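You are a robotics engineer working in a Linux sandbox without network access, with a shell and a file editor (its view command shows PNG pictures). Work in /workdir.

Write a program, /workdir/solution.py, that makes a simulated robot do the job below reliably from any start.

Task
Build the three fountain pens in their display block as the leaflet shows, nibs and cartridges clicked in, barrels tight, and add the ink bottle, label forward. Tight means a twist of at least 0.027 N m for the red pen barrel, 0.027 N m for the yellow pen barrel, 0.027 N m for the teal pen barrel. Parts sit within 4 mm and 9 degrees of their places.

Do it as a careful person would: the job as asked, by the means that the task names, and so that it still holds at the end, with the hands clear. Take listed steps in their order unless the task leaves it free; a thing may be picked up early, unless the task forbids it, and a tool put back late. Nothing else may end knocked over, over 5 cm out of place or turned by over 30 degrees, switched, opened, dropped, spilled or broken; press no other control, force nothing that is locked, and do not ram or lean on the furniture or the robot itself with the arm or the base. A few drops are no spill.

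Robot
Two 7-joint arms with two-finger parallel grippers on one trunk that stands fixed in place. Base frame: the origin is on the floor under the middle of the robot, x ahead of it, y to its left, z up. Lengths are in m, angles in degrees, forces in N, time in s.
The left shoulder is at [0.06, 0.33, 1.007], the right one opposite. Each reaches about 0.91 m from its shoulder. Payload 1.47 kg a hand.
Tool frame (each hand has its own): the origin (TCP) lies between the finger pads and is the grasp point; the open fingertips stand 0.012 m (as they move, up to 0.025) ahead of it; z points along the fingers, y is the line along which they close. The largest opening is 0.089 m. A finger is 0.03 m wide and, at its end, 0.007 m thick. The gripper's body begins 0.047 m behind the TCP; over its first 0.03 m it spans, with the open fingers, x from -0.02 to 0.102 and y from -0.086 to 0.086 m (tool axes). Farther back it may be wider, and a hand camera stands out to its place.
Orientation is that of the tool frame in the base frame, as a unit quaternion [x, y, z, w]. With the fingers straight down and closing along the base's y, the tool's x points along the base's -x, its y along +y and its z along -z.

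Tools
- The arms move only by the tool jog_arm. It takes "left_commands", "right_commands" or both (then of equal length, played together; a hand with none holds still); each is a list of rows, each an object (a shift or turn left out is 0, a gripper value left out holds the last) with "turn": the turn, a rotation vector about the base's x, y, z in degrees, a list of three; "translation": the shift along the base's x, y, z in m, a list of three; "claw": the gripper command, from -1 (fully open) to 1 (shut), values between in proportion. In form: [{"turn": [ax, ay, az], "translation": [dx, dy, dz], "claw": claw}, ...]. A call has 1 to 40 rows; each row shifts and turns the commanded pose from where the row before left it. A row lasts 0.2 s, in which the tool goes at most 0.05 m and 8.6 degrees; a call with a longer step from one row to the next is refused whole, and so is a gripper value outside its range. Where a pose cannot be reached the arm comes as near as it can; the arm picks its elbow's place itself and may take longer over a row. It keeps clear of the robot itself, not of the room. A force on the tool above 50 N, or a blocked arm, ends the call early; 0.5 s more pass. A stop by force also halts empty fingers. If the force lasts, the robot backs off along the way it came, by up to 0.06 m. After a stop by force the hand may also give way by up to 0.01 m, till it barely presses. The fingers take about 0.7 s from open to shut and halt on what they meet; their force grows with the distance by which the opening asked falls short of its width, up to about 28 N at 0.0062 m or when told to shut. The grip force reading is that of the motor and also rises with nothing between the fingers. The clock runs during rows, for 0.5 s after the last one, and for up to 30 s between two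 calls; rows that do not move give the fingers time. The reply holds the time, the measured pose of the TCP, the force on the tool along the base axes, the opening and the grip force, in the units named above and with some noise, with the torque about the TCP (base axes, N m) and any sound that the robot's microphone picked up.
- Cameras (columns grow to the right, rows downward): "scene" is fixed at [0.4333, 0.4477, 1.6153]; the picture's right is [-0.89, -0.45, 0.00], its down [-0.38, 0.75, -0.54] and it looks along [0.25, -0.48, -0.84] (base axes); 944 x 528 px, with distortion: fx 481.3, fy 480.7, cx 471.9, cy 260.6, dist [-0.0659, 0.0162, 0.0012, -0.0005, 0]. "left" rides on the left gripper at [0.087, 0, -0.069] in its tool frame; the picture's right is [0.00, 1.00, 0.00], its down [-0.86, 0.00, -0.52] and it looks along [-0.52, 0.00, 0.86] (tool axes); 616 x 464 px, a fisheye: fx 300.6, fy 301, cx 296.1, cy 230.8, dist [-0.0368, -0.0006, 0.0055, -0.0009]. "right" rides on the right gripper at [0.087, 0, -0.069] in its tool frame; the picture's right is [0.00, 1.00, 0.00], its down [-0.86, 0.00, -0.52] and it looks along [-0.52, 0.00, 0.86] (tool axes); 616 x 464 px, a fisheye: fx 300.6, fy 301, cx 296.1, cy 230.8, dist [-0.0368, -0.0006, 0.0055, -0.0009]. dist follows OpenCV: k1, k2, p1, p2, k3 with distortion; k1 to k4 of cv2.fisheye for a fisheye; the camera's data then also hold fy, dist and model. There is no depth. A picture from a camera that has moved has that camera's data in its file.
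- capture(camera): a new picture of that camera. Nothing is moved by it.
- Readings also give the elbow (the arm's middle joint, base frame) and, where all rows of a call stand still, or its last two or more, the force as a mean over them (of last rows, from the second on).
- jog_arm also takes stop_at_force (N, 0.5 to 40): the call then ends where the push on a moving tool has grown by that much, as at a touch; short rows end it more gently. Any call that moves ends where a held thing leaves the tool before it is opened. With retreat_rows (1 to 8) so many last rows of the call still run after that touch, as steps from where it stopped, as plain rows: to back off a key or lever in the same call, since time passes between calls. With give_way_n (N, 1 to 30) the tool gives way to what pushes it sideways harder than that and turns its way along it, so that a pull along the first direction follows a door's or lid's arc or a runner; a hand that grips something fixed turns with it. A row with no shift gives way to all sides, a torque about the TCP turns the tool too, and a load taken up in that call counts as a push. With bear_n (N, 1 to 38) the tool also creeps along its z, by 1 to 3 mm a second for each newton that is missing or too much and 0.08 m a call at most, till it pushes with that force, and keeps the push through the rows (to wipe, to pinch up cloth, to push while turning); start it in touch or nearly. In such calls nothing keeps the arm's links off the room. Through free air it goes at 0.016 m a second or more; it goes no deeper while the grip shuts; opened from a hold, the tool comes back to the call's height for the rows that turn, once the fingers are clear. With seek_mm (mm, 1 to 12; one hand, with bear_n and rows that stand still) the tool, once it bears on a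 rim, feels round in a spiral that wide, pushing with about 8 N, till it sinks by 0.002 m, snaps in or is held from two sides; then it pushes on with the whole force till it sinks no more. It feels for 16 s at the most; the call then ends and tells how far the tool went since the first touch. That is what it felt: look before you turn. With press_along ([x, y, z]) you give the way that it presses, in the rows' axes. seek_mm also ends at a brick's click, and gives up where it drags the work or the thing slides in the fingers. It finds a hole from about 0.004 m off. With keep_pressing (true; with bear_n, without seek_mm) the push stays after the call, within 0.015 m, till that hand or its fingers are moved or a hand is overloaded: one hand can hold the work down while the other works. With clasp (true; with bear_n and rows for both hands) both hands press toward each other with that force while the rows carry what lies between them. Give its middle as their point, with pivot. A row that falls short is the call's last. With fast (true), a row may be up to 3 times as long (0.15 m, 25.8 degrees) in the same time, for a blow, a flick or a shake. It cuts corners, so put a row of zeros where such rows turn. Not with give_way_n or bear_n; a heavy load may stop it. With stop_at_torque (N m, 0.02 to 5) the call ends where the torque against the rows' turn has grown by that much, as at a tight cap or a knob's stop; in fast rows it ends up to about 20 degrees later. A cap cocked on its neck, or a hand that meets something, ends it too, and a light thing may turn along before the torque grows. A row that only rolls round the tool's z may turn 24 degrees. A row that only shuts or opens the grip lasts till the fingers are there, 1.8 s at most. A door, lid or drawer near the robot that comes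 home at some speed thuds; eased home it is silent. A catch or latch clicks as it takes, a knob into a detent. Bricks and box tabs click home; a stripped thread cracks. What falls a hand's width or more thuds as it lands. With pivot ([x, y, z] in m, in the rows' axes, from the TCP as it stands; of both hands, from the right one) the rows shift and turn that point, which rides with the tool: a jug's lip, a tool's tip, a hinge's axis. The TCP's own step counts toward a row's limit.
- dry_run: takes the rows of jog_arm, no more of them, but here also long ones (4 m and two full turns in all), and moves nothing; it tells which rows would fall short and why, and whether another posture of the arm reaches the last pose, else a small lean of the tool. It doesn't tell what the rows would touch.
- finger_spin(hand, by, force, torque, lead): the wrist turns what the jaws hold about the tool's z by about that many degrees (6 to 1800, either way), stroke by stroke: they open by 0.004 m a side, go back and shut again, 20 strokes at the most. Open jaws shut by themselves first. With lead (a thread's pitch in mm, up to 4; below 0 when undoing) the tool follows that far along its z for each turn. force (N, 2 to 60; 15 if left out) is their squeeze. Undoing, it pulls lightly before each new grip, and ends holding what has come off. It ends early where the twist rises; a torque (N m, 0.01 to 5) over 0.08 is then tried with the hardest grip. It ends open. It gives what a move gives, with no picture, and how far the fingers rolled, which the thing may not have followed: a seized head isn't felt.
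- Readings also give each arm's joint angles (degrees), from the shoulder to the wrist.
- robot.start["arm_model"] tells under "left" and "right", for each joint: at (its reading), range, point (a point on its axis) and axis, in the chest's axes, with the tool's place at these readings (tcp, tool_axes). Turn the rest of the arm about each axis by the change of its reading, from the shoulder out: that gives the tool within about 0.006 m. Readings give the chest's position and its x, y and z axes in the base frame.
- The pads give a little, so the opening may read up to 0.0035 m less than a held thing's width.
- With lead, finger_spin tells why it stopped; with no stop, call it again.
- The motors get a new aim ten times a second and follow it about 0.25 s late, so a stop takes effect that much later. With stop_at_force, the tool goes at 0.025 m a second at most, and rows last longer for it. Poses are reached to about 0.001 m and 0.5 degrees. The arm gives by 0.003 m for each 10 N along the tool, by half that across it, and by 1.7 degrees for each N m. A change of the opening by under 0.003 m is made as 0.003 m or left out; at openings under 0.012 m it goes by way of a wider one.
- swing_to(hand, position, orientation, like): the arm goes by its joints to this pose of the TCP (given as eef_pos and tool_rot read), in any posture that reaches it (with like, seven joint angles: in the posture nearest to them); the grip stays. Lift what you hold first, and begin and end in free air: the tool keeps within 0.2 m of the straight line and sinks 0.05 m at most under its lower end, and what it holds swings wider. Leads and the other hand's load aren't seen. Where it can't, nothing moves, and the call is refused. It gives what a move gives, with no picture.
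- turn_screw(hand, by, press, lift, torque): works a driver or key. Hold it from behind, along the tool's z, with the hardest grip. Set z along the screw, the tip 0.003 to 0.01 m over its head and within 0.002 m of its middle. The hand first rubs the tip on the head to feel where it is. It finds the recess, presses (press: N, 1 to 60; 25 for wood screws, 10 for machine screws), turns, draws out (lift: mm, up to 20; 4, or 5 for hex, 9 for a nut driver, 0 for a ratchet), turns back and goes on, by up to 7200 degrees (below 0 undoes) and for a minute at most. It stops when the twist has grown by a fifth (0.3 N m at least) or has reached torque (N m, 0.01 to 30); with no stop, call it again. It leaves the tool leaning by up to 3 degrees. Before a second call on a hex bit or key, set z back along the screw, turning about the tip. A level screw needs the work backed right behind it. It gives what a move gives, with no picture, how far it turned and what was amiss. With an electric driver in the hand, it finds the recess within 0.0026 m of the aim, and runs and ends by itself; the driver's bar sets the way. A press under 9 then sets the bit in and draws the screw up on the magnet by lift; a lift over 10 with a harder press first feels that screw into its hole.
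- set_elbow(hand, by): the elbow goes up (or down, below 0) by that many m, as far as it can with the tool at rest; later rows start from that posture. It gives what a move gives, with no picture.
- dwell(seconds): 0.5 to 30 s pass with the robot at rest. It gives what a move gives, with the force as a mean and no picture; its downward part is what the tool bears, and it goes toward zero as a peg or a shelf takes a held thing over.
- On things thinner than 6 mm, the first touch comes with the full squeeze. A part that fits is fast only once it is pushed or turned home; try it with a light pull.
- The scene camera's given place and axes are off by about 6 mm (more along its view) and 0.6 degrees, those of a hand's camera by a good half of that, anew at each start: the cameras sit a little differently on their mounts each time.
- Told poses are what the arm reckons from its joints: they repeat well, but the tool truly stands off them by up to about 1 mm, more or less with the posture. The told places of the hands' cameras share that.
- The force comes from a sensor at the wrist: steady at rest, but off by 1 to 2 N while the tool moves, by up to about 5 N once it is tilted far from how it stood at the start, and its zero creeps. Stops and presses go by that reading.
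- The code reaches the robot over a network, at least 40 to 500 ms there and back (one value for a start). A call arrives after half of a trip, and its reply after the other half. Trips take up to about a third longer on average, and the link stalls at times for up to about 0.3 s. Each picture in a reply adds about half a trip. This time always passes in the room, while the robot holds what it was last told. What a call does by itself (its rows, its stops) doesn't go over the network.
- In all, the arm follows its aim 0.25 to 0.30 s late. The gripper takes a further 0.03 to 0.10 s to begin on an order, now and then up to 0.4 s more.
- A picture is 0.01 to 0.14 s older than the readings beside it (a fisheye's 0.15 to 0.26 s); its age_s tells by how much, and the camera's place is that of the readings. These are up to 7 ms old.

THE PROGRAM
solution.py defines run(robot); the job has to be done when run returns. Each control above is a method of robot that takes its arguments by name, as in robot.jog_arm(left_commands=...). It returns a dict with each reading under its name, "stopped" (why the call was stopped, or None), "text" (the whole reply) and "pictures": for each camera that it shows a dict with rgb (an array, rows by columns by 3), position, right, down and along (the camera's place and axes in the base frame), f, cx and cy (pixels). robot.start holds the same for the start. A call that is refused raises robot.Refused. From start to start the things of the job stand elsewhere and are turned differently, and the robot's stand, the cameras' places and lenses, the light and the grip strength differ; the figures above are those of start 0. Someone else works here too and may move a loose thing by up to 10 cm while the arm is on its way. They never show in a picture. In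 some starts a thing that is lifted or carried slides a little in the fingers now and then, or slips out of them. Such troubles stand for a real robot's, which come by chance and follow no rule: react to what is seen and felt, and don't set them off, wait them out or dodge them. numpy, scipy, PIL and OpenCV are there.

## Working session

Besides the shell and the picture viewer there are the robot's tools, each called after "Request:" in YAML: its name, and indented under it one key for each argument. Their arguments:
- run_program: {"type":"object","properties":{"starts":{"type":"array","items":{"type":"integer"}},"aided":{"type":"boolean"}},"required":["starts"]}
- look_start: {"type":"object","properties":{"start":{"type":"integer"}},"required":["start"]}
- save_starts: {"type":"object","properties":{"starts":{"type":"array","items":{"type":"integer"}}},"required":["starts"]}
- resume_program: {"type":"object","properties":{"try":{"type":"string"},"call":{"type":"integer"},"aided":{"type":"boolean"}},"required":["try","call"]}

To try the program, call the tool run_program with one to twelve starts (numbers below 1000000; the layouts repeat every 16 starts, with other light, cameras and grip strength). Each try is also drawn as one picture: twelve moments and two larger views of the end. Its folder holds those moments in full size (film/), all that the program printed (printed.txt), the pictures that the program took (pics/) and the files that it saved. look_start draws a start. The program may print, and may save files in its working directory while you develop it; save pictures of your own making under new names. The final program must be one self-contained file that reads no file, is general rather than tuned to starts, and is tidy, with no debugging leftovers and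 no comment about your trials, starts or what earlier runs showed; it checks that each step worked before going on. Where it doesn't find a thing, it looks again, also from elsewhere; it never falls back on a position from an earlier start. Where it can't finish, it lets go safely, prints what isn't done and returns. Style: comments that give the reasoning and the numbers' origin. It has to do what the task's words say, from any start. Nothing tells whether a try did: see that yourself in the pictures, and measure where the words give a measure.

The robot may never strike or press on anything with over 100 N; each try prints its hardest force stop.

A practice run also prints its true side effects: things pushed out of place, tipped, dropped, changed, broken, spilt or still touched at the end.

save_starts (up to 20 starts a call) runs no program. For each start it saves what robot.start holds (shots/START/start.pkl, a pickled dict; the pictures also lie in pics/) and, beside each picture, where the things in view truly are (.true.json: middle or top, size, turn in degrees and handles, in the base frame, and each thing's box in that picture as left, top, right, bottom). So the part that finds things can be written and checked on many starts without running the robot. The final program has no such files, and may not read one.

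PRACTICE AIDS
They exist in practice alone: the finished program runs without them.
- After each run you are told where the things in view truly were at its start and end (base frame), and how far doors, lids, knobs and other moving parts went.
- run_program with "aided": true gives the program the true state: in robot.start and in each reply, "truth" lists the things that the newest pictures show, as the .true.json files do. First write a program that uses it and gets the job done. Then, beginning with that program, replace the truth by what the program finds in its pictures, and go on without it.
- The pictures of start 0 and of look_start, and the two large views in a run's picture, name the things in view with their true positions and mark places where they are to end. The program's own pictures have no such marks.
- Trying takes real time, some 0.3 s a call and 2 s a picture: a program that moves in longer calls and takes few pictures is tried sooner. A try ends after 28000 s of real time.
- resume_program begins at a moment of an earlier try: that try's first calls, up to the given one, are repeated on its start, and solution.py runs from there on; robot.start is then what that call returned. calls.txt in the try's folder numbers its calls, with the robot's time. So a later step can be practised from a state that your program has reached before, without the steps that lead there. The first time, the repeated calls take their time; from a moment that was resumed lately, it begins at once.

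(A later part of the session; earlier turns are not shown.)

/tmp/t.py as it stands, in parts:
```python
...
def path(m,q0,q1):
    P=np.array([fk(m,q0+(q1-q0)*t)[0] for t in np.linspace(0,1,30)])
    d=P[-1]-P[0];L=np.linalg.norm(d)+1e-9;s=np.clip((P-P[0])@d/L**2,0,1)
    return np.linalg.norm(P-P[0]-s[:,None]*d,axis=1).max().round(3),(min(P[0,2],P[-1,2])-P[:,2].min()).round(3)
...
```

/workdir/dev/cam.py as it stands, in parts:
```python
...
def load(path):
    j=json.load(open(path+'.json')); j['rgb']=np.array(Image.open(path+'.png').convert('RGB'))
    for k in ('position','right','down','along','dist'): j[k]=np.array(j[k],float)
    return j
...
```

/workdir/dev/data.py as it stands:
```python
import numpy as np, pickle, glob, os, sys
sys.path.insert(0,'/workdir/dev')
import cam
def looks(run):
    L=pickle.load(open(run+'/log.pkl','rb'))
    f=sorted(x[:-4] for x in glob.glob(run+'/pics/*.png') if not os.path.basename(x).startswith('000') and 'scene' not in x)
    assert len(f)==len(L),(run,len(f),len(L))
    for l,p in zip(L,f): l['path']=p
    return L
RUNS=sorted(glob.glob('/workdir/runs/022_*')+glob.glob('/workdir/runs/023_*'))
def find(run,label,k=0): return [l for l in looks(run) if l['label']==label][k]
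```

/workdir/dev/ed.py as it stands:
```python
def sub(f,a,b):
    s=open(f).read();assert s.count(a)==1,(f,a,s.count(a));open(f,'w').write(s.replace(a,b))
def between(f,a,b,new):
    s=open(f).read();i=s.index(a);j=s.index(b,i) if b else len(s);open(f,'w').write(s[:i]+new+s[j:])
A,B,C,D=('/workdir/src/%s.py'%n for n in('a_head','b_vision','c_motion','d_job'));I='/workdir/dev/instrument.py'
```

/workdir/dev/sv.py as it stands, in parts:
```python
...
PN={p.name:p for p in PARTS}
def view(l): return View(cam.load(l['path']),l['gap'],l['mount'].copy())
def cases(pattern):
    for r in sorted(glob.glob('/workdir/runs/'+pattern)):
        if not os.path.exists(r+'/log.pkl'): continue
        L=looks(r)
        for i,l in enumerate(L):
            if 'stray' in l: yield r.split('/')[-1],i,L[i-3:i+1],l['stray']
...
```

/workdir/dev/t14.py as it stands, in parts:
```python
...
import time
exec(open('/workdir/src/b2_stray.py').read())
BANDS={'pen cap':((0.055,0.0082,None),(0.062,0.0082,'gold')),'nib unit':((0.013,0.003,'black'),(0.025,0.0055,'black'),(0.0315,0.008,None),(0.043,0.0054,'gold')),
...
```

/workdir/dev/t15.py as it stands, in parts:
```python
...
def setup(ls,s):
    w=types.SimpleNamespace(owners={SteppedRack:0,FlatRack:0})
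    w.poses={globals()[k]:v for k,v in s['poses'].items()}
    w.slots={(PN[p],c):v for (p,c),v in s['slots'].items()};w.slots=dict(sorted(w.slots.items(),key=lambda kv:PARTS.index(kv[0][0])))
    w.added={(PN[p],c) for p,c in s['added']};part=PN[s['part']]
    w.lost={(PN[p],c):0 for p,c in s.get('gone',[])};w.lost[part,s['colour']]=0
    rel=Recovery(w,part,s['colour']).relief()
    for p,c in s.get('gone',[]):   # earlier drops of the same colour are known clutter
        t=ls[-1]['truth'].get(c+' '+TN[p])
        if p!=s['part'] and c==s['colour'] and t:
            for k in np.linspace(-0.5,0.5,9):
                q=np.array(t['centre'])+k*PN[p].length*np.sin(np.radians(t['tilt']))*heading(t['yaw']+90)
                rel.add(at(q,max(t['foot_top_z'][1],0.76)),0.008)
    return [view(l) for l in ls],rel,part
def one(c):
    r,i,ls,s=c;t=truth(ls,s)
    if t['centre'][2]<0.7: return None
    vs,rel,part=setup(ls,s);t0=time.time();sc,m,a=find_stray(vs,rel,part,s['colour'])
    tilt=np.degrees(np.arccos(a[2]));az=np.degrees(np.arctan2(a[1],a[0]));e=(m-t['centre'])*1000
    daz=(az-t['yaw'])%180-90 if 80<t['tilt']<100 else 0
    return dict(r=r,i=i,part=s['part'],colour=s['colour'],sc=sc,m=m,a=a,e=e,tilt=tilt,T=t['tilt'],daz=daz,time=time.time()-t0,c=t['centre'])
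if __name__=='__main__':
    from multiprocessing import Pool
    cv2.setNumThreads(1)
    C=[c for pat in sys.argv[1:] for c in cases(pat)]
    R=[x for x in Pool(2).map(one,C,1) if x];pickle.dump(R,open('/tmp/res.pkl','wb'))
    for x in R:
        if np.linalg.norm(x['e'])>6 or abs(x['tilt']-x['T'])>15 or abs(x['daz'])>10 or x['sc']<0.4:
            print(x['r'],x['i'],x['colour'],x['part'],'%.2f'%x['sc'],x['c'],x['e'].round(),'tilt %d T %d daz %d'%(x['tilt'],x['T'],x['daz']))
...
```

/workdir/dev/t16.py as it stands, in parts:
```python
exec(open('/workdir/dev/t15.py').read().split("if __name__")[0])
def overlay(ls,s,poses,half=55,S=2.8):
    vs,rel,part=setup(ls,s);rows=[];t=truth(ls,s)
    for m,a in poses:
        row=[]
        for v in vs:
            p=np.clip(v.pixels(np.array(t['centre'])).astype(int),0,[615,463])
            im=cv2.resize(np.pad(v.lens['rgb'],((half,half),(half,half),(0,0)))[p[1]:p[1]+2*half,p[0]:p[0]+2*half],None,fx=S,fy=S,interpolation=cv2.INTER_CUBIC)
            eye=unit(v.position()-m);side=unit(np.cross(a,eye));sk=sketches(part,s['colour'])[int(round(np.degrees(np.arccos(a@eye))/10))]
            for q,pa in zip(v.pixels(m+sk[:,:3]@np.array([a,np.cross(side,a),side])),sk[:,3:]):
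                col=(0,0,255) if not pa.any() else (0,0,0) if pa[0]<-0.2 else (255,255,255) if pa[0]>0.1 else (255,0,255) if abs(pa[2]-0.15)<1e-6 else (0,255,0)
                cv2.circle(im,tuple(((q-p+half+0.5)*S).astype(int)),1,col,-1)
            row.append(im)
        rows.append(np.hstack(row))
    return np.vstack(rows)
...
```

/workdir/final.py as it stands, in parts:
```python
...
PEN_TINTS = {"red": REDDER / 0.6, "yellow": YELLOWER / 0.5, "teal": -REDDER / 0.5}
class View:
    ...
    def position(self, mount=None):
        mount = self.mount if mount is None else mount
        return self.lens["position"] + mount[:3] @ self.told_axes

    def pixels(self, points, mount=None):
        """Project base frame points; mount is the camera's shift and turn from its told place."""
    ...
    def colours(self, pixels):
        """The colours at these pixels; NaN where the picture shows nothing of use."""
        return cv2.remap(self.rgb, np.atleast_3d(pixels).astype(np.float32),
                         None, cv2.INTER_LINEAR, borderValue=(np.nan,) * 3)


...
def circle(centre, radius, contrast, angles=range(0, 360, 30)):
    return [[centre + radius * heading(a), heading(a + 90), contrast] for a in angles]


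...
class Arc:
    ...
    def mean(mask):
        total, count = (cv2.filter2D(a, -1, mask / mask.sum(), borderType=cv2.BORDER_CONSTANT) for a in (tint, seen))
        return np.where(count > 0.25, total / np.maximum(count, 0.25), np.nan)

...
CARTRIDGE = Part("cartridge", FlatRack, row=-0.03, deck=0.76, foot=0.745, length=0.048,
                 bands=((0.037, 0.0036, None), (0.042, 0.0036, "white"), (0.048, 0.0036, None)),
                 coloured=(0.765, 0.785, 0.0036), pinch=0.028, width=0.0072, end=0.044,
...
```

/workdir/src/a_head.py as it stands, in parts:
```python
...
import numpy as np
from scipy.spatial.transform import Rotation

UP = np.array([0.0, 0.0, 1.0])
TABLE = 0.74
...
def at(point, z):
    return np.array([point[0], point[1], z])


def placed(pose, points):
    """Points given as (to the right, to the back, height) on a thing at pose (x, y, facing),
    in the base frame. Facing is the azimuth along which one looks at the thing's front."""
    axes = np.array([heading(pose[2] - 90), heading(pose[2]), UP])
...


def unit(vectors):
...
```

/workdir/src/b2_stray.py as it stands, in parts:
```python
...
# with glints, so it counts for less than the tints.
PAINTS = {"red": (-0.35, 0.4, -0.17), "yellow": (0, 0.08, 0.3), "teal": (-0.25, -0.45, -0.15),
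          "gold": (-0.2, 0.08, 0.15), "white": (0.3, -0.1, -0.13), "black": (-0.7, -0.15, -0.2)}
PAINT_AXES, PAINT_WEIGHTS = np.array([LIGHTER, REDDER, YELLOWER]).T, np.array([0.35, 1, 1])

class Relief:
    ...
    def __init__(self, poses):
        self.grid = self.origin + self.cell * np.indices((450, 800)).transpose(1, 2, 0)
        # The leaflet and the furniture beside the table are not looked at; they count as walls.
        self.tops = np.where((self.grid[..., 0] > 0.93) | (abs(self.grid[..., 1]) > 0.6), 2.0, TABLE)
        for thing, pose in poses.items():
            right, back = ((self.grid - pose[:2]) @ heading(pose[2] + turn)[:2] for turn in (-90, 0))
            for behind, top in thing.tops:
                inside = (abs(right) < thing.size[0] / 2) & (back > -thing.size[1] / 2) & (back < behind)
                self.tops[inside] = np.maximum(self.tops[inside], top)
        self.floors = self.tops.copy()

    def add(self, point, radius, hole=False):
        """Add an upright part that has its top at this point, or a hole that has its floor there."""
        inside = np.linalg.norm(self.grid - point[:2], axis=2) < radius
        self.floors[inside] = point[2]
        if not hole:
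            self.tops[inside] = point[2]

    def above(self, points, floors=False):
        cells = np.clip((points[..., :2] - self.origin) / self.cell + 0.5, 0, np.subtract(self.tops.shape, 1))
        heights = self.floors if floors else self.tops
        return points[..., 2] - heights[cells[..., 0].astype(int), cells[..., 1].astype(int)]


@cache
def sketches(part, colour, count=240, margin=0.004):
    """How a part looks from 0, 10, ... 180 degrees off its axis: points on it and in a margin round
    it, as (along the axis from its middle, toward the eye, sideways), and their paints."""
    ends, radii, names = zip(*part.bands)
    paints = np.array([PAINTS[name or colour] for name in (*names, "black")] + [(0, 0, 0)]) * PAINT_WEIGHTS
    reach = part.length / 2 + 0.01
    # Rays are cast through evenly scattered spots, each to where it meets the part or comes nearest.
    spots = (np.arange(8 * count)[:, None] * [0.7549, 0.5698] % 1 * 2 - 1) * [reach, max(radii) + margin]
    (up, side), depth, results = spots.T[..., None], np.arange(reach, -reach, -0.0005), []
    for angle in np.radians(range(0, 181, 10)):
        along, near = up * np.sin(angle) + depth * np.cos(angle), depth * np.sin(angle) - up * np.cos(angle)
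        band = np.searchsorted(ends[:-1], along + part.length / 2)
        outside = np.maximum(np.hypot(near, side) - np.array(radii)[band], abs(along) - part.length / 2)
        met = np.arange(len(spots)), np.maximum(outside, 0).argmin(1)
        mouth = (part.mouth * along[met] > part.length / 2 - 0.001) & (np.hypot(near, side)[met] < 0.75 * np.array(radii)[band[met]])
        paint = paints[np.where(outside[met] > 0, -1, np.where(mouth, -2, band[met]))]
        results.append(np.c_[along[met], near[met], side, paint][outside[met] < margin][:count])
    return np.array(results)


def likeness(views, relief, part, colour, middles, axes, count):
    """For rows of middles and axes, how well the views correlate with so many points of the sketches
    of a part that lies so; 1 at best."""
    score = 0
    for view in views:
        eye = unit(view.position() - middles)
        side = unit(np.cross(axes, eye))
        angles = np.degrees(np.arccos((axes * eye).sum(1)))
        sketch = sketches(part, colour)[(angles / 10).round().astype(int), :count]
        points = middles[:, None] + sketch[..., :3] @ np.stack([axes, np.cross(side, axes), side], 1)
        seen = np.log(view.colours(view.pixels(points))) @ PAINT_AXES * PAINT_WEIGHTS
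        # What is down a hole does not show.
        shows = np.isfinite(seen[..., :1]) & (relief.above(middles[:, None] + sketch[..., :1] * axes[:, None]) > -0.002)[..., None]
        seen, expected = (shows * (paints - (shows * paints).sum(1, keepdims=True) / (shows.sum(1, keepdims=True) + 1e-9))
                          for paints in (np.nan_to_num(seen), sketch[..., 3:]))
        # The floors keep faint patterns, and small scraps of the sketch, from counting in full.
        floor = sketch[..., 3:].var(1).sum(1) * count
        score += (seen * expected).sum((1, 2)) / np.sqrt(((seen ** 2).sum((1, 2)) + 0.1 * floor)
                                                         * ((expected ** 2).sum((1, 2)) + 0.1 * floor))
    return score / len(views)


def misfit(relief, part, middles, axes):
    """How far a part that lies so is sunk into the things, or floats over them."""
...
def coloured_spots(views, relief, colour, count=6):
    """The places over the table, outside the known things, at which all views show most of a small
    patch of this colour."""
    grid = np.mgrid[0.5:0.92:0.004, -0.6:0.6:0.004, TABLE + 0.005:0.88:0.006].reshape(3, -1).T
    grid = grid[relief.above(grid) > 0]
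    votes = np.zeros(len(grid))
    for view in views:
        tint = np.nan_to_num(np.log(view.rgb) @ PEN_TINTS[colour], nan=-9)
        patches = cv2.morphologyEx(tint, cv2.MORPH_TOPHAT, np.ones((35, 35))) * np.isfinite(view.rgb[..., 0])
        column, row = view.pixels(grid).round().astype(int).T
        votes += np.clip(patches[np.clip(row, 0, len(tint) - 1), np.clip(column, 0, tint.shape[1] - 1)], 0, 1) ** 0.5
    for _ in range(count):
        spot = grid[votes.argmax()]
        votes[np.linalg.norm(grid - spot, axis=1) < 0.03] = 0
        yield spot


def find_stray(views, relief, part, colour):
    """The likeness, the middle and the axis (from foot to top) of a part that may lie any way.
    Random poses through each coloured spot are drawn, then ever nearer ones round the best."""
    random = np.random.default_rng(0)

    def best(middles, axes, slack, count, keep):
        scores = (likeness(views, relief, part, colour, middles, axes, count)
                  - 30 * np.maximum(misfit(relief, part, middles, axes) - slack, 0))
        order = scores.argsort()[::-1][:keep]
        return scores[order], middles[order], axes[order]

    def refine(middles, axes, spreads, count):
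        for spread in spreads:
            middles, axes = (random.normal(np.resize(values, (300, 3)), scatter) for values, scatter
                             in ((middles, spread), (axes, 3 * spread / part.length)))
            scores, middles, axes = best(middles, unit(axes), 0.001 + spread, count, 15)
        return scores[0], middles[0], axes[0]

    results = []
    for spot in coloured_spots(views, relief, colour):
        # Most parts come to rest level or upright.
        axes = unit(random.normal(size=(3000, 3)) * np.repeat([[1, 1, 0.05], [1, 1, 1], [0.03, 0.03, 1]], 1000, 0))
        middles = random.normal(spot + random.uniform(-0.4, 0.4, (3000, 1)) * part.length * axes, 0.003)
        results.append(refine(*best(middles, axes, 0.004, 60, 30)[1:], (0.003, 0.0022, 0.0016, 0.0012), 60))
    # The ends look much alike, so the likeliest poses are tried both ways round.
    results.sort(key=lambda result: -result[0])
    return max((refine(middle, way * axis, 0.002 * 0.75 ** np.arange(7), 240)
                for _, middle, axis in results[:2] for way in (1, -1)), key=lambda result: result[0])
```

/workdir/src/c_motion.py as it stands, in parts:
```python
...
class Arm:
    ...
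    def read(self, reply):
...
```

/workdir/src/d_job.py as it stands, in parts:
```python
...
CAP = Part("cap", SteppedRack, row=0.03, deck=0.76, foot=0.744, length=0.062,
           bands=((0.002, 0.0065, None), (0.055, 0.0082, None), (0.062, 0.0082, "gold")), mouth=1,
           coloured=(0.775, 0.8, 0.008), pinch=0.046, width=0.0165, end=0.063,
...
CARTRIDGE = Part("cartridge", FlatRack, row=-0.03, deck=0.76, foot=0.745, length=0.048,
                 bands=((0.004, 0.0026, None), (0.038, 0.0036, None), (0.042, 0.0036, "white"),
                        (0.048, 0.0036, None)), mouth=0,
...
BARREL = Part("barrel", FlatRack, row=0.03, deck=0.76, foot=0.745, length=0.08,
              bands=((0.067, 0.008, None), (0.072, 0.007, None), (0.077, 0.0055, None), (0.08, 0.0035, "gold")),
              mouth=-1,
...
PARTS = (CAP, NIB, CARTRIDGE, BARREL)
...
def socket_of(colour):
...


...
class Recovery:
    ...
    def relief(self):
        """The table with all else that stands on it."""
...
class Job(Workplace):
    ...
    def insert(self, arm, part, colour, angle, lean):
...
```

View /tmp/a.png

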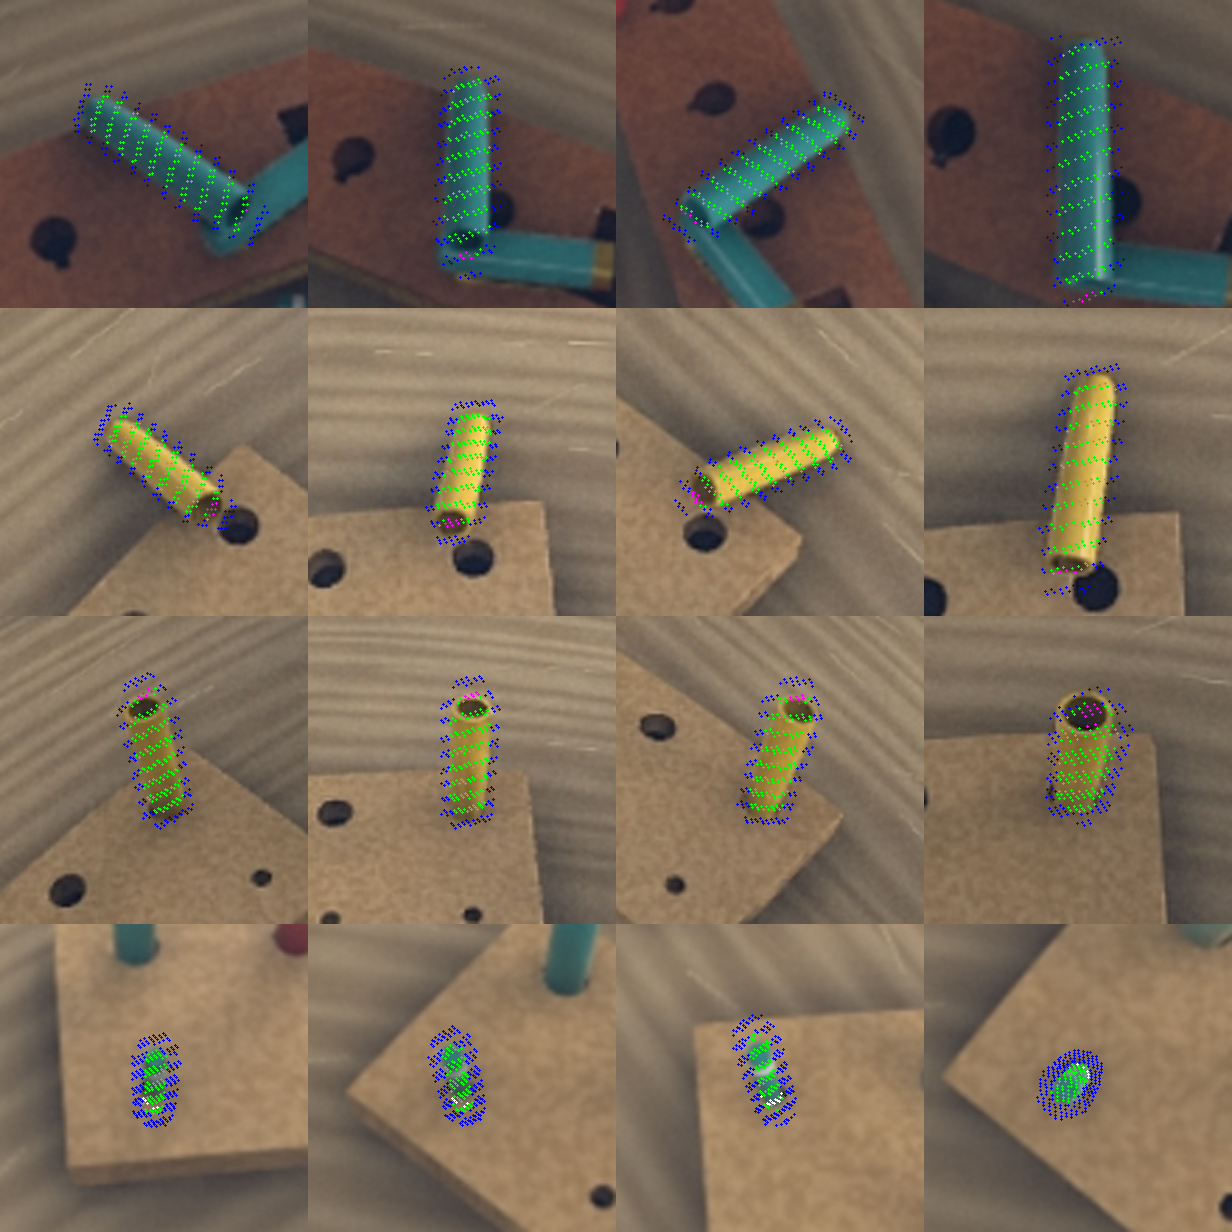

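```bash
cd /workdir; cat > dev/t17.py <<'E'
exec(open('/workdir/dev/t15.py').read().split("if __name__")[0])
R=pickle.load(open('/tmp/res.pkl','rb'));C={(c[0],c[1]):c for c in cases('041*')}
acc={};strips={p:[] for p in PN}
for x in R:
    if (x['r'],x['i']) not in C or np.linalg.norm(x['e'])>4 or not 75<x['T']<105 or x['c'][2]>0.752: continue
    _,_,ls,s=C[x['r'],x['i']];part=PN[s['part']];m,a=x['m'],x['a'];best=None
    for l in ls:
        v=view(l);eye=unit(v.position()-m);side=unit(np.cross(a,eye))
        if best is None or abs(a@eye)<best[0]: best=(abs(a@eye),v,side)
    _,v,side=best
    z,w=np.meshgrid(np.arange(-0.048,0.048,0.0004),np.arange(-0.014,0.014,0.0004))
    P=v.colours(v.pixels(m+z[...,None]*a+w[...,None]*side))
    im=np.nan_to_num(P*1.4).clip(0,255).astype(np.uint8);cv2.putText(im,'%s:%d'%(x['r'][9:],x['i']),(0,9),0,0.33,(255,255,255));strips[s['part']].append(im)
    L=np.log(P)@PAINT_AXES;bg=np.nanmedian(L[(abs(w)>0.0105)],0)
    acc.setdefault((s['part'],s['colour']),[]).append(np.nanmean((L-bg)[abs(w[:,0])<0.002],0))
zz=z[0]
for k,v in sorted(acc.items()):
    v=np.median(v,0);part=PN[k[0]];st=0;o=[]
    for e,r,n in part.bands:
        q=(zz+part.length/2>st+0.0007)&(zz+part.length/2<e-0.0007);st=e;o.append('%s %s'%(n,v[q].mean(0).round(2)))
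    print(k,len(acc[k]),*o)
S=sum(strips.values(),[]);S+=[S[0]*0]*(-len(S)%5)
cv2.imwrite('/tmp/a.png',np.vstack([np.hstack(S[i:i+5]) for i in range(0,len(S),5)])[...,::-1])
E
python3 dev/t17.py
```

```text
('barrel', 'red') 4 None [ 0.13  0.66 -0.13] None [ 0.07  0.65 -0.15] None [ 0.04  0.6  -0.12] gold [0.17 0.2  0.25]
('barrel', 'teal') 2 None [ 0.06 -0.79 -0.1 ] None [ 0.18 -0.74 -0.08] None [ 0.26 -0.61 -0.06] gold [ 0.52 -0.01  0.3 ]
('barrel', 'yellow') 4 None [0.41 0.09 0.6 ] None [0.43 0.08 0.58] None [0.46 0.08 0.53] gold [0.44 0.07 0.37]
('cap', 'red') 5 None [-0.02  0.46 -0.17] None [ 0.08  0.59 -0.17] gold [0.14 0.11 0.34]
('cap', 'teal') 4 None [-0.04 -0.74 -0.12] None [-0.01 -0.88 -0.12] gold [0.03 0.02 0.32]
('cap', 'yellow') 5 None [0.3  0.09 0.51] None [0.38 0.1  0.61] gold [0.19 0.08 0.42]
('cartridge', 'red') 3 None [-0.12  0.45 -0.18] None [-0.15  0.55 -0.22] white [ 0.53 -0.01 -0.05] None [-0.06  0.44 -0.17]
('cartridge', 'teal') 4 None [-0.01 -0.62 -0.14] None [-0.07 -0.74 -0.16] white [ 0.54 -0.14 -0.1 ] None [-0.02 -0.63 -0.15]
('cartridge', 'yellow') 4 None [0.04 0.06 0.31] None [0.12 0.07 0.44] white [ 0.55 -0.07 -0.  ] None [0.2  0.05 0.34]
('nib', 'red') 3 black [-0.26 -0.04 -0.07] black [-0.37 -0.2  -0.28] None [-0.07  0.4  -0.2 ] gold [0.11 0.1  0.33]
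('nib', 'teal') 4 black [-0.24 -0.06 -0.07] black [-0.48 -0.26 -0.28] None [ 0.04 -0.69 -0.1 ] gold [0.17 0.08 0.35]
('nib', 'yellow') 5 black [-0.41 -0.13 -0.17] black [-0.55 -0.21 -0.26] None [0.2  0.08 0.46] gold [-0.03  0.07  0.31]/workdir/dev/t17.py:15: RuntimeWarning: Mean of empty slice
  acc.setdefault((s['part'],s['colour']),[]).append(np.nanmean((L-bg)[abs(w[:,0])<0.002],0))
```

View /tmp/a.png

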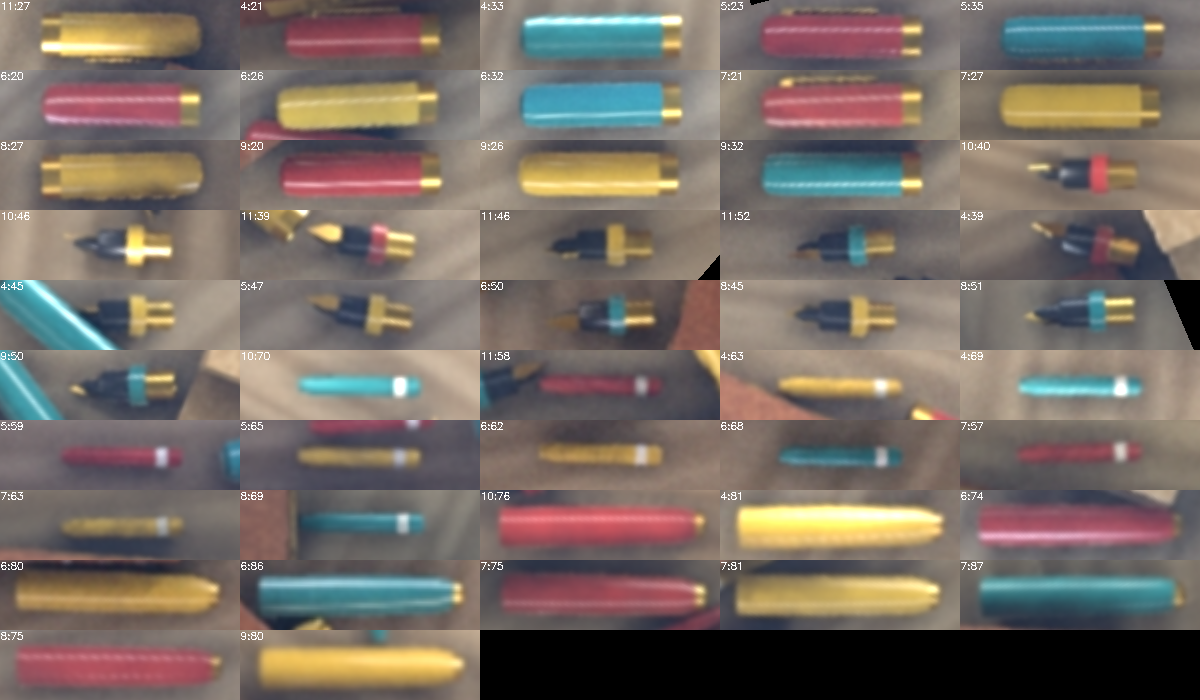

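```bash
cd /workdir; cat > /tmp/e.py <<'E'
import sys;sys.path.insert(0,'/workdir/dev')
from ed import *
S='/workdir/src/b2_stray.py'
between(S,'PAINTS = ','PAINT_AXES,','''PAINTS = {"red": (0, 0.57, -0.17), "yellow": (0.3, 0.09, 0.55), "teal": (0, -0.78, -0.12),
          "gold": (0, 0.07, 0.3), "white": (0.54, -0.07, -0.05), "black": (-0.47, -0.22, -0.27)}
''')
between(S,'@cache\ndef sketches','def likeness','''@cache
def sketches(part, colour, count=500, margin=0.004):
    """How a part looks from 0, 10, ... 180 degrees off its axis: points on it and in a margin round
    it, as (along the axis from its middle, toward the eye, sideways), and their paints."""
    ends, radii, names = map(np.array, zip(*part.bands))
    shaded = 0.6 * np.array(PAINTS[colour]) - (1, 0, 0)
    paints = np.array([*(PAINTS[name or colour] for name in names), shaded, (0, 0, 0)]) * PAINT_WEIGHTS
    half, reach = part.length / 2, part.length / 2 + 0.01
    # Rays are cast through evenly scattered spots, each to where it meets the part or comes nearest.
    spots = (2 * Halton(2, seed=0).random(25 * count) - 1) * reach
    up, side = spots[abs(spots[:, 1]) < radii.max() + margin].T[..., None]
    depth, results = np.arange(reach, -reach, -0.0005), []
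    for angle in np.radians(range(0, 181, 10)):
        along, near = up * np.sin(angle) + depth * np.cos(angle), depth * np.sin(angle) - up * np.cos(angle)
        band, radius = np.searchsorted(ends[:-1], along + half), np.hypot(near, side)
        outside = np.maximum(np.maximum(radius - radii[band], abs(along) - half), 0)
        mouth = (part.mouth * along > half - 0.001) & (radius < 0.78 * radii[band])
        met = np.arange(len(up)), outside.argmin(1)
        paint = paints[np.select([outside > 0, mouth], [-1, -2], band)[met]]
        results.append(np.c_[along[met], near[met], side, paint][outside[met] < margin][:count])
    return np.array(results)


''')
sub(S,'0.002 * 0.75 ** np.arange(7), 240)','0.002 * 0.75 ** np.arange(7), 500)')
sub(S,'''        self.floors = self.tops.copy()
''','''        self.floors, self.posts = self.tops.copy(), []
''')
sub(S,'''            self.tops[inside] = point[2]
''','''            self.tops[inside] = point[2]
            self.posts.append(point)

    def without_posts(self, view):
        """The view with the upright parts blanked out, since they look like the one that is sought."""
        view, blank = copy(view), np.zeros(view.rgb.shape[:2])
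        for top in self.posts:
            for point in np.linspace(at(top, 0.765), top - 0.003 * UP, 30):
                radius = 0.011 * view.lens["f"] / np.linalg.norm(point - view.position())
                cv2.circle(blank, view.pixels(point).astype(int), int(radius), np.nan, cv2.FILLED)
        view.rgb = view.rgb + blank[..., None].astype(np.float32)
        return view
''')
between(S,'def find_stray',None,'''def find_stray(views, relief, part, colour, in_pen):
    """The likeness, the middle and the axis (from foot to top) of a part that may lie any way.
    Random poses through each coloured spot are drawn, then ever nearer ones round the best. The pens
    are blanked out for that, so it is also tried upright with its middle at in_pen."""
    random, blanked = np.random.default_rng(0), [relief.without_posts(view) for view in views]

    def refine(views, middles, axes, spreads, count):
        for spread in spreads:
            draws = max(len(middles), 300)
            middles = random.normal(np.resize(middles, (draws, 3)), spread)
            axes = unit(random.normal(np.resize(axes, (draws, 3)), 3 * spread / part.length))
            scores = (likeness(views, relief, part, colour, middles, axes, count)
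                      - 30 * np.maximum(misfit(relief, part, middles, axes) - 0.001 - spread, 0))
            order = scores.argsort()[::-1][:15]
            middles, axes = middles[order], axes[order]
        return scores.max(), middles[0], axes[0]

    rough, fine, results = 0.003 * 0.8 ** np.arange(5), 0.002 * 0.75 ** np.arange(7), []
    for spot in coloured_spots(blanked, relief, colour):
        # Most parts come to rest level or upright.
        axes = unit(random.normal(size=(3000, 3)) * np.repeat([[1, 1, 0.05], [1, 1, 1], [0.03, 0.03, 1]], 1000, 0))
        results.append(refine(blanked, spot + random.uniform(-0.4, 0.4, (3000, 1)) * part.length * axes, axes, rough, 60))
    # The ends look much alike, so the likeliest poses are tried both ways round.
    results.sort(key=lambda result: -result[0])
    results = [refine(blanked, middle, way * axis, fine, 500) for _, middle, axis in results[:2] for way in (1, -1)]
    upright = refine(views, in_pen, UP, fine, 500)
    if np.linalg.norm((upright[1] - in_pen)[:2]) < 0.005:
        results.append(upright)
    return max(results, key=lambda result: result[0])
''')
sub(A,'from scipy.spatial.transform import Rotation\n','from scipy.spatial.transform import Rotation\nfrom scipy.stats.qmc import Halton\n')
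sub(D,'(0.038, 0.0036, None), (0.042','(0.037, 0.0036, None), (0.042')
sub(D,'bands=((0.002, 0.0065, None), (0.055, 0.0082, None), (0.062, 0.0082, "gold"))','bands=((0.001, 0.0055, None), (0.003, 0.0072, None), (0.055, 0.0082, None), (0.062, 0.0084, "gold"))')
sub(D,'(0.067, 0.008, None), (0.072, 0.007, None), (0.077, 0.0055, None)','(0.066, 0.008, None), (0.072, 0.007, None), (0.076, 0.0057, None)')
sub('/workdir/dev/t15.py',"find_stray(vs,rel,part,s['colour'])","find_stray(vs,rel,part,s['colour'],at(placed(s['poses']['Block'],socket_of(s['colour'])),part.built+0.004-part.length/2))")
sub('/workdir/dev/t15.py',"or x['sc']<0.4","or x['sc']<0.55")
sub('/workdir/dev/t15.py',"abs(x['daz'])>10","abs(x['daz'])>15")
sub('/workdir/dev/t15.py',"np.linspace(-0.5,0.5,9)","np.linspace(-0.5,0.5,5)")
E
python3 /tmp/e.py; export OMP_NUM_THREADS=1; time python3 dev/t15.py '041*' '040*'
```

```text
multiprocessing.pool.RemoteTraceback: 
"""
Traceback (most recent call last):
  File "/workdir/dev/t15.py", line 20, in one
    vs,rel,part=setup(ls,s);t0=time.time();sc,m,a=find_stray(vs,rel,part,s['colour'],at(placed(s['poses']['Block'],socket_of(s['colour'])),part.built+0.004-part.length/2))
                                                  ~~~~~~~~~~^^^^^^^^^^^^^^^^^^^^^^^^^^^^^^^^^^^^^^^^^^^^^^^^^^^^^^^^^^^^^^^^^^^^^^^^^^^^^^^^^^^^^^^^^^^^^^^^^^^^^^^^^^^^^^^
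  File "<string>", line 430, in find_stray
  File "<string>", line 420, in refine
  File "<string>", line 369, in likeness
  File "<string>", line 358, in sketches
ValueError: setting an array element with a sequence. The requested array has an inhomogeneous shape after 1 dimensions. The detected shape was (19,) + inhomogeneous part.
"""

The above exception was the direct cause of the following exception:

Traceback (most recent call last):
  File "/workdir/dev/t15.py", line 28, in <module>
    R=[x for x in Pool(2).map(one,C,1) if x];pickle.dump(R,open('/tmp/res.pkl','wb'))
                  ~~~~~~~~~~~^^^^^^^^^
ValueError: setting an array element with a sequence. The requested array has an inhomogeneous shape after 1 dimensions. The detected shape was (19,) + inhomogeneous part.

real	5m33.921s
user	10m49.108s
sys	0m7.503s
```

```bash
cd /workdir; python3 - <<'E'
import sys;sys.path.insert(0,'/workdir/dev')
from ed import *
S='/workdir/src/b2_stray.py'
sub(S,'count=500, margin','count=400, margin')
s=open(S).read().replace('fine, 500)','fine, 400)');open(S,'w').write(s)
E
export OMP_NUM_THREADS=1; time python3 dev/t15.py '041*' '040*'
```

```text
multiprocessing.pool.RemoteTraceback: 
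"""
Traceback (most recent call last):
  File "/workdir/dev/t15.py", line 20, in one
    vs,rel,part=setup(ls,s);t0=time.time();sc,m,a=find_stray(vs,rel,part,s['colour'],at(placed(s['poses']['Block'],socket_of(s['colour'])),part.built+0.004-part.length/2))
                                                  ~~~~~~~~~~^^^^^^^^^^^^^^^^^^^^^^^^^^^^^^^^^^^^^^^^^^^^^^^^^^^^^^^^^^^^^^^^^^^^^^^^^^^^^^^^^^^^^^^^^^^^^^^^^^^^^^^^^^^^^^^
  File "<string>", line 430, in find_stray
  File "<string>", line 420, in refine
  File "<string>", line 369, in likeness
  File "<string>", line 358, in sketches
ValueError: setting an array element with a sequence. The requested array has an inhomogeneous shape after 1 dimensions. The detected shape was (19,) + inhomogeneous part.
"""

The above exception was the direct cause of the following exception:

Traceback (most recent call last):
  File "/workdir/dev/t15.py", line 28, in <module>
    R=[x for x in Pool(2).map(one,C,1) if x];pickle.dump(R,open('/tmp/res.pkl','wb'))
                  ~~~~~~~~~~~^^^^^^^^^
ValueError: setting an array element with a sequence. The requested array has an inhomogeneous shape after 1 dimensions. The detected shape was (19,) + inhomogeneous part.

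real	5m9.685s
user	10m1.825s
sys	0m6.328s
```

```bash
cd /workdir; sed -i 's/random(25 \* count)/random(30 * count)/' src/b2_stray.py; export OMP_NUM_THREADS=1; python3 - <<'E' && time python3 dev/t15.py '041*' '040*'
exec(open('/workdir/dev/sv.py').read())
import time
for p in PARTS:
    t=time.time();print(p.name,sketches(p,'red').shape,time.time()-t)
E
```

```text
cap (19, 400, 6) 0.22258639335632324
nib (19, 400, 6) 0.19318008422851562
cartridge (19, 400, 6) 0.10745072364807129
barrel (19, 400, 6) 0.17702436447143555
041_start10 22 red cap 0.54 [0.679, 0.088, 0.803] [ 3. -1.  1.] tilt 2 T 0 daz 0
041_start10 28 yellow cap 0.47 [0.698, 0.018, 0.781] [ 3. -1.  5.] tilt 6 T 0 daz 0
041_start10 58 red cartridge 0.07 [0.705, 0.082, 0.772] [  -1. -200.   23.] tilt 0 T 30 daz 0
041_start11 52 teal nib 0.73 [0.679, 0.021, 0.747] [-0. -1.  1.] tilt 87 T 84 daz -17
041_start11 64 yellow cartridge 0.37 [0.671, -0.295, 0.764] [  2. 296.  -8.] tilt 56 T 90 daz -22
041_start11 76 red barrel 0.19 [0.696, -0.067, 0.78] [-39. 117. -21.] tilt 103 T 0 daz 0
041_start11 88 teal barrel 0.31 [0.76, -0.033, 0.787] [-58.  23. -19.] tilt 97 T 106 daz 0
041_start4 39 red nib 0.57 [0.655, 0.145, 0.747] [ 2. -1.  1.] tilt 95 T 84 daz 23
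041_start4 51 teal nib 0.53 [0.602, 0.072, 0.747] [-0.  2. -0.] tilt 85 T 84 daz -17
041_start4 57 red cartridge 0.23 [0.688, -0.059, 0.765] [-66. 133.  -7.] tilt 104 T 57 daz 0
041_start5 29 yellow cap 0.45 [0.654, 0.153, 0.781] [1. 4. 4.] tilt 14 T 15 daz 0
041_start5 41 red nib 0.40 [0.593, 0.129, 0.785] [167.  66. -22.] tilt 167 T 4 daz 0
041_start6 38 red nib 0.46 [0.623, 0.186, 0.785] [147. -36. -24.] tilt 163 T 0 daz 0
041_start6 44 yellow nib 0.62 [0.733, 0.202, 0.747] [ 0. -0.  2.] tilt 92 T 84 daz 15
041_start6 50 teal nib 0.66 [0.69, -0.023, 0.747] [0. 1. 0.] tilt 84 T 84 daz -18
041_start6 56 red cartridge 0.06 [0.734, -0.1, 0.758] [  36. -154.    7.] tilt 81 T 102 daz 0
041_start7 39 red nib 0.37 [0.58, 0.103, 0.785] [172.  58. -32.] tilt 57 T 0 daz 0
041_start7 57 red cartridge 0.03 [0.711, -0.014, 0.744] [  21. -247.   40.] tilt 156 T 90 daz 4
041_start8 39 red nib 0.46 [0.662, 0.188, 0.785] [ 0. -2.  4.] tilt 4 T 3 daz 0
041_start9 44 yellow nib 0.42 [0.663, 0.365, 0.785] [ 2.  0. 18.] tilt 115 T 5 daz 0
041_start9 56 red cartridge 0.05 [0.676, -0.32, 0.769] [ 69. 111.  13.] tilt 18 T 3 daz 0
040_start0 46 yellow cap 0.44 [0.777, 0.037, 0.781] [-0.  3.  4.] tilt 6 T 0 daz 0
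040_start0 57 red cap 0.51 [0.778, 0.098, 0.781] [2. 1. 0.] tilt 2 T 0 daz 0
040_start1 27 yellow cap 0.37 [0.784, 0.021, 0.781] [3. 2. 4.] tilt 5 T 0 daz 0
040_start1 40 teal nib 0.43 [0.586, 0.25, 0.785] [-1.  1. 14.] tilt 175 T 0 daz 0
040_start1 55 teal nib 0.50 [0.585, 0.251, 0.785] [ 1.  1. -0.] tilt 4 T 0 daz 0
040_start1 95 yellow barrel 0.21 [0.73, -0.311, 0.785] [ 46. 325.  25.] tilt 36 T 178 daz 0
040_start1 99 yellow barrel 0.50 [0.73, -0.311, 0.785] [1. 3. 6.] tilt 168 T 178 daz 0
040_start1 107 yellow barrel 0.13 [0.73, -0.311, 0.785] [ 17. 322.  -8.] tilt 81 T 178 daz 0
040_start1 111 yellow barrel 0.56 [0.73, -0.311, 0.785] [ 2. -0.  6.] tilt 169 T 178 daz 0
040_start1 115 yellow barrel 0.19 [0.73, -0.311, 0.785] [ 51. 252.  -6.] tilt 90 T 178 daz 0
040_start1 119 yellow barrel 0.22 [0.73, -0.311, 0.785] [ 12. 391.  -3.] tilt 83 T 178 daz 0
040_start1 123 yellow barrel 0.54 [0.73, -0.311, 0.785] [2. 1. 6.] tilt 169 T 178 daz 0
040_start1 127 yellow barrel 0.20 [0.73, -0.311, 0.785] [ 62. 257.   3.] tilt 77 T 178 daz 0
040_start1 135 yellow barrel 0.19 [0.73, -0.311, 0.785] [ 63. 255.   5.] tilt 75 T 178 daz 0
040_start2 37 teal cap 0.64 [0.698, -0.03, 0.781] [6. 1. 2.] tilt 6 T 0 daz 0
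040_start2 49 teal cap 0.15 [0.698, -0.03, 0.781] [ 5. -1.  0.] tilt 8 T 0 daz 0
040_start2 53 teal cap 0.37 [0.698, -0.03, 0.781] [ 4. -1.  5.] tilt 98 T 0 daz 0
040_start3 29 red cap 0.51 [0.698, 0.082, 0.781] [ 1. -0.  1.] tilt 1 T 0 daz 0
040_start3 42 yellow nib 0.46 [0.725, 0.029, 0.807] [-1. -0.  3.] tilt 1 T 0 daz 0
040_start3 52 red nib 0.31 [0.707, 0.202, 0.785] [ 1. -0. 14.] tilt 103 T 0 daz 0
040_start3 63 red cartridge 0.05 [0.637, 0.038, 0.764] [  66. -262.    4.] tilt 13 T 0 daz 0
040_start3 68 red cartridge 0.18 [0.669, -0.329, 0.769] [ 39. 332.   5.] tilt 89 T 0 daz 0
040_start3 82 teal cartridge 0.11 [0.729, -0.224, 0.769] [ 11. 312.  11.] tilt 69 T 7 daz 0
cap 39 / 41 score [0.153 0.463 0.686] rms [2.141 2.026 1.783] tilt 2.9 t 5.4
nib 24 / 30 score [0.458 0.513 0.661] rms [1.161 1.438 1.521] tilt 4.3 t 5.3
cartridge 23 / 32 score [0.647 0.678 0.733] rms [1.172 1.073 1.317] tilt 1.5 t 5.4
barrel 26 / 37 score [0.558 0.591 0.703] rms [1.121 1.129 1.65 ] tilt 0.8 t 5.3
real	6m24.495s
user	12m34.180s
sys	0m6.467s
```

```bash
cd /workdir; sed -i 's/half=55,S=2.8/half=36,S=4.3/; s/sk\[:,:3\]@np.array(\[a,np.cross(side,a),side\])),sk\[:,3:\]):/sk[:150,:3]@np.array([a,np.cross(side,a),side])),sk[:,3:]):/; s/abs(pa\[2\]-0.15)<1e-6/abs(pa[2]-0.3)<1e-6/; s/pa\[0\]>0.1 /pa[0]>0.15 /; s/pa\[0\]<-0.2/pa[0]<-0.1/' dev/t16.py; python3 dev/t16.py 040_start1:40 040_start3:52 040_start1:27 040_start3:42
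```

```text
(no output)
```

View /tmp/a.png

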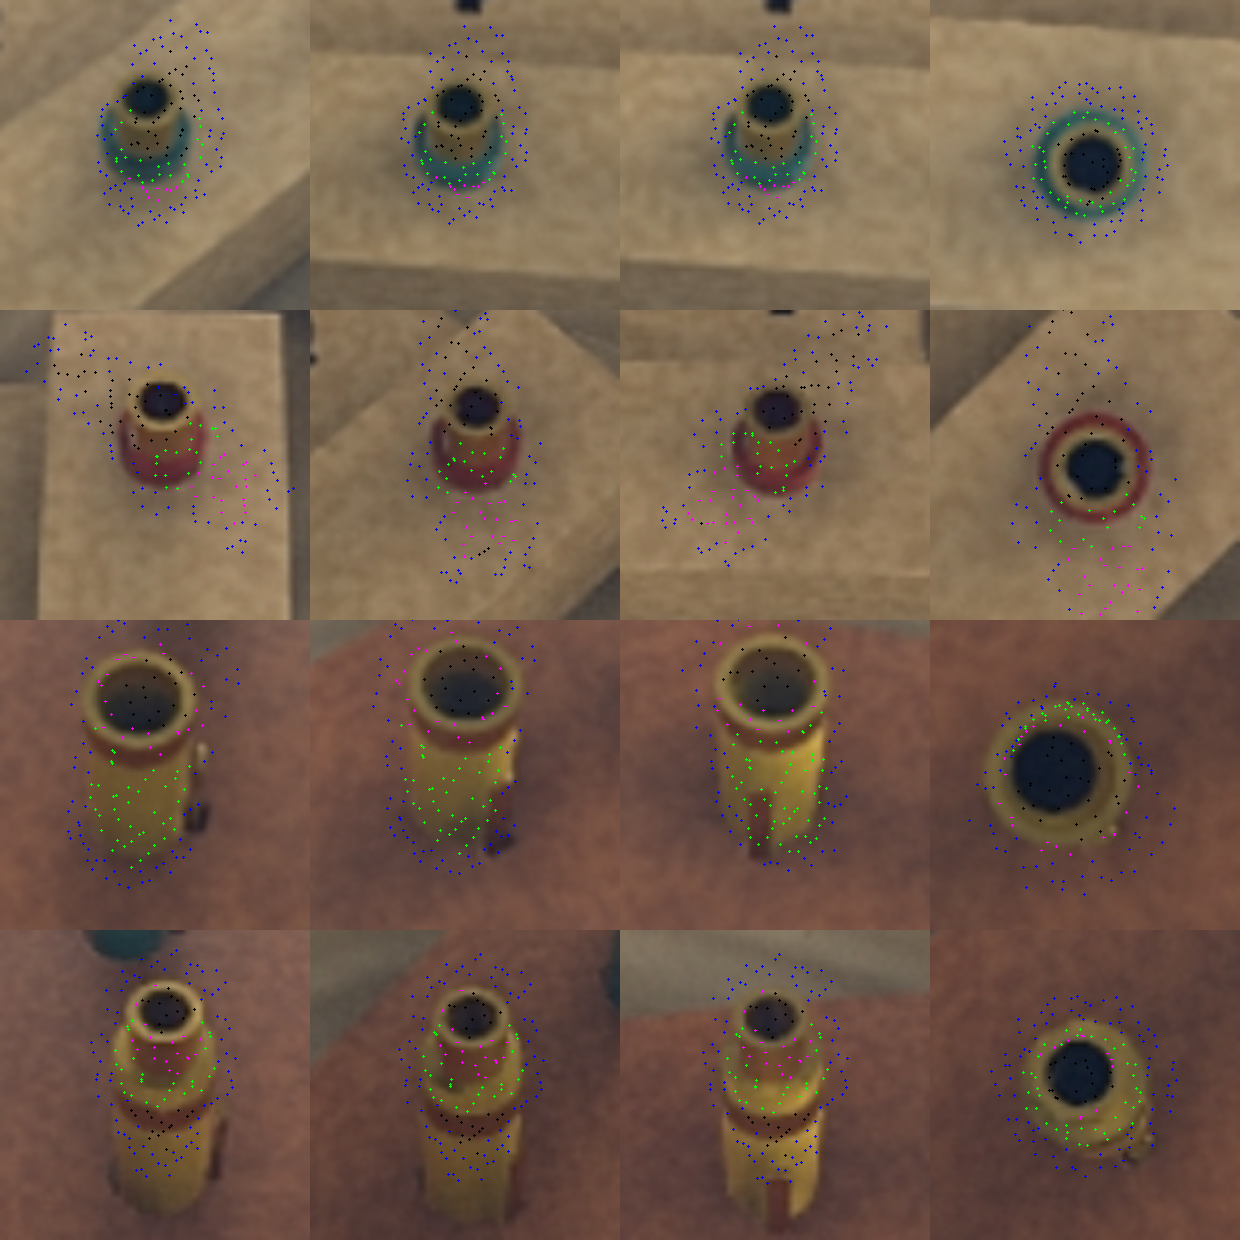

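```bash
cd /workdir; cat > /tmp/e.py <<'E'
import sys;sys.path.insert(0,'/workdir/dev')
from ed import *
S='/workdir/src/b2_stray.py'
sub(S,'shaded = 0.6 * np.array(PAINTS[colour]) - (1, 0, 0)','shaded = 0.3 * np.array(PAINTS[colour]) + (-1, -0.15, -0.25)')
sub(S,'"gold": (0, 0.07, 0.3)','"gold": (0, 0.05, 0.22)')
sub(S,'''        tint = np.nan_to_num(np.log(view.rgb) @ PEN_TINTS[colour], nan=-9)
''','''        tint = np.log(view.rgb) @ PEN_TINTS[colour]
        tint = np.nan_to_num(tint, nan=np.nanmedian(tint))
''')
sub(S,'''    upright = refine(views, in_pen, UP, fine, 400)
    if np.linalg.norm((upright[1] - in_pen)[:2]) < 0.005:
        results.append(upright)
''','''    for home in homes:
        upright = refine(views, home, UP, fine, 400)
        if np.linalg.norm((upright[1] - home)[:2]) < 0.005:
            results.append(upright)
''')
sub(S,'part, colour, in_pen):','part, colour, homes):')
sub('/workdir/dev/t15.py',"at(placed(s['poses']['Block'],socket_of(s['colour'])),part.built+0.004-part.length/2))","[at(placed(s['poses']['Block'],socket_of(s['colour'])),part.built+0.004-part.length/2),at(placed(s['poses'][part.rack.__name__],s['slots'][s['part'],s['colour']]),part.foot+part.length/2)])")
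sub('/workdir/dev/t15.py',"    C=[c for pat in sys.argv[1:] for c in cases(pat)]\n","    C=[c for pat in sys.argv[1:] for c in cases(pat) if not(c[0]=='040_start1' and c[1]>100 or c[0]=='040_start2' and 30<c[1]<60)]\n")
E
python3 /tmp/e.py; export OMP_NUM_THREADS=1; time python3 dev/t15.py '041*' '040*'
```

```text
041_start10 58 red cartridge 0.24 [0.705, 0.082, 0.772] [-2.  9. 16.] tilt 119 T 30 daz 0
041_start11 52 teal nib 0.72 [0.679, 0.021, 0.747] [-0. -1.  1.] tilt 87 T 84 daz -19
041_start4 39 red nib 0.55 [0.655, 0.145, 0.747] [ 2. -1.  1.] tilt 93 T 84 daz 25
041_start4 51 teal nib 0.53 [0.602, 0.072, 0.747] [ 1.  3. -1.] tilt 79 T 84 daz -19
041_start4 57 red cartridge 0.44 [0.688, -0.059, 0.765] [-1. -1.  3.] tilt 64 T 57 daz 0
041_start6 50 teal nib 0.65 [0.69, -0.023, 0.747] [ 1.  1. -0.] tilt 84 T 84 daz -19
041_start6 56 red cartridge 0.43 [0.734, -0.1, 0.758] [-3. -3. 14.] tilt 156 T 102 daz 0
041_start7 39 red nib 0.54 [0.58, 0.103, 0.785] [ 1. -0.  0.] tilt 5 T 0 daz 0
040_start1 27 yellow cap 0.53 [0.784, 0.021, 0.781] [ 3.  1. -1.] tilt 3 T 0 daz 0
040_start1 40 teal nib 0.52 [0.586, 0.25, 0.785] [1. 1. 1.] tilt 4 T 0 daz 0
040_start1 55 teal nib 0.53 [0.585, 0.251, 0.785] [ 2.  1. -1.] tilt 4 T 0 daz 0
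040_start1 86 yellow barrel 0.72 [0.774, -0.306, 0.76] [-4. -1.  4.] tilt 63 T 114 daz 0
040_start1 95 yellow barrel 0.54 [0.73, -0.311, 0.785] [ 0. -3.  5.] tilt 177 T 178 daz 0
040_start1 99 yellow barrel 0.51 [0.73, -0.311, 0.785] [ 1.  6. 15.] tilt 17 T 178 daz 0
040_start3 82 teal cartridge 0.65 [0.729, -0.224, 0.769] [-1.  2.  2.] tilt 175 T 7 daz 0
cap 34 / 34 score [0.532 0.589 0.727] rms [2.009 1.919 1.377] tilt 2.5 t 5.9
nib 30 / 30 score [0.517 0.535 0.628] rms [1.175 1.467 1.397] tilt 3.7 t 5.9
cartridge 30 / 32 score [0.439 0.652 0.711] rms [1.176 1.191 1.4  ] tilt 1.7 t 5.8
barrel 27 / 28 score [0.539 0.573 0.703] rms [1.702 1.252 1.749] tilt 1.3 t 5.8
real	6m9.094s
user	12m5.605s
sys	0m5.701s
```

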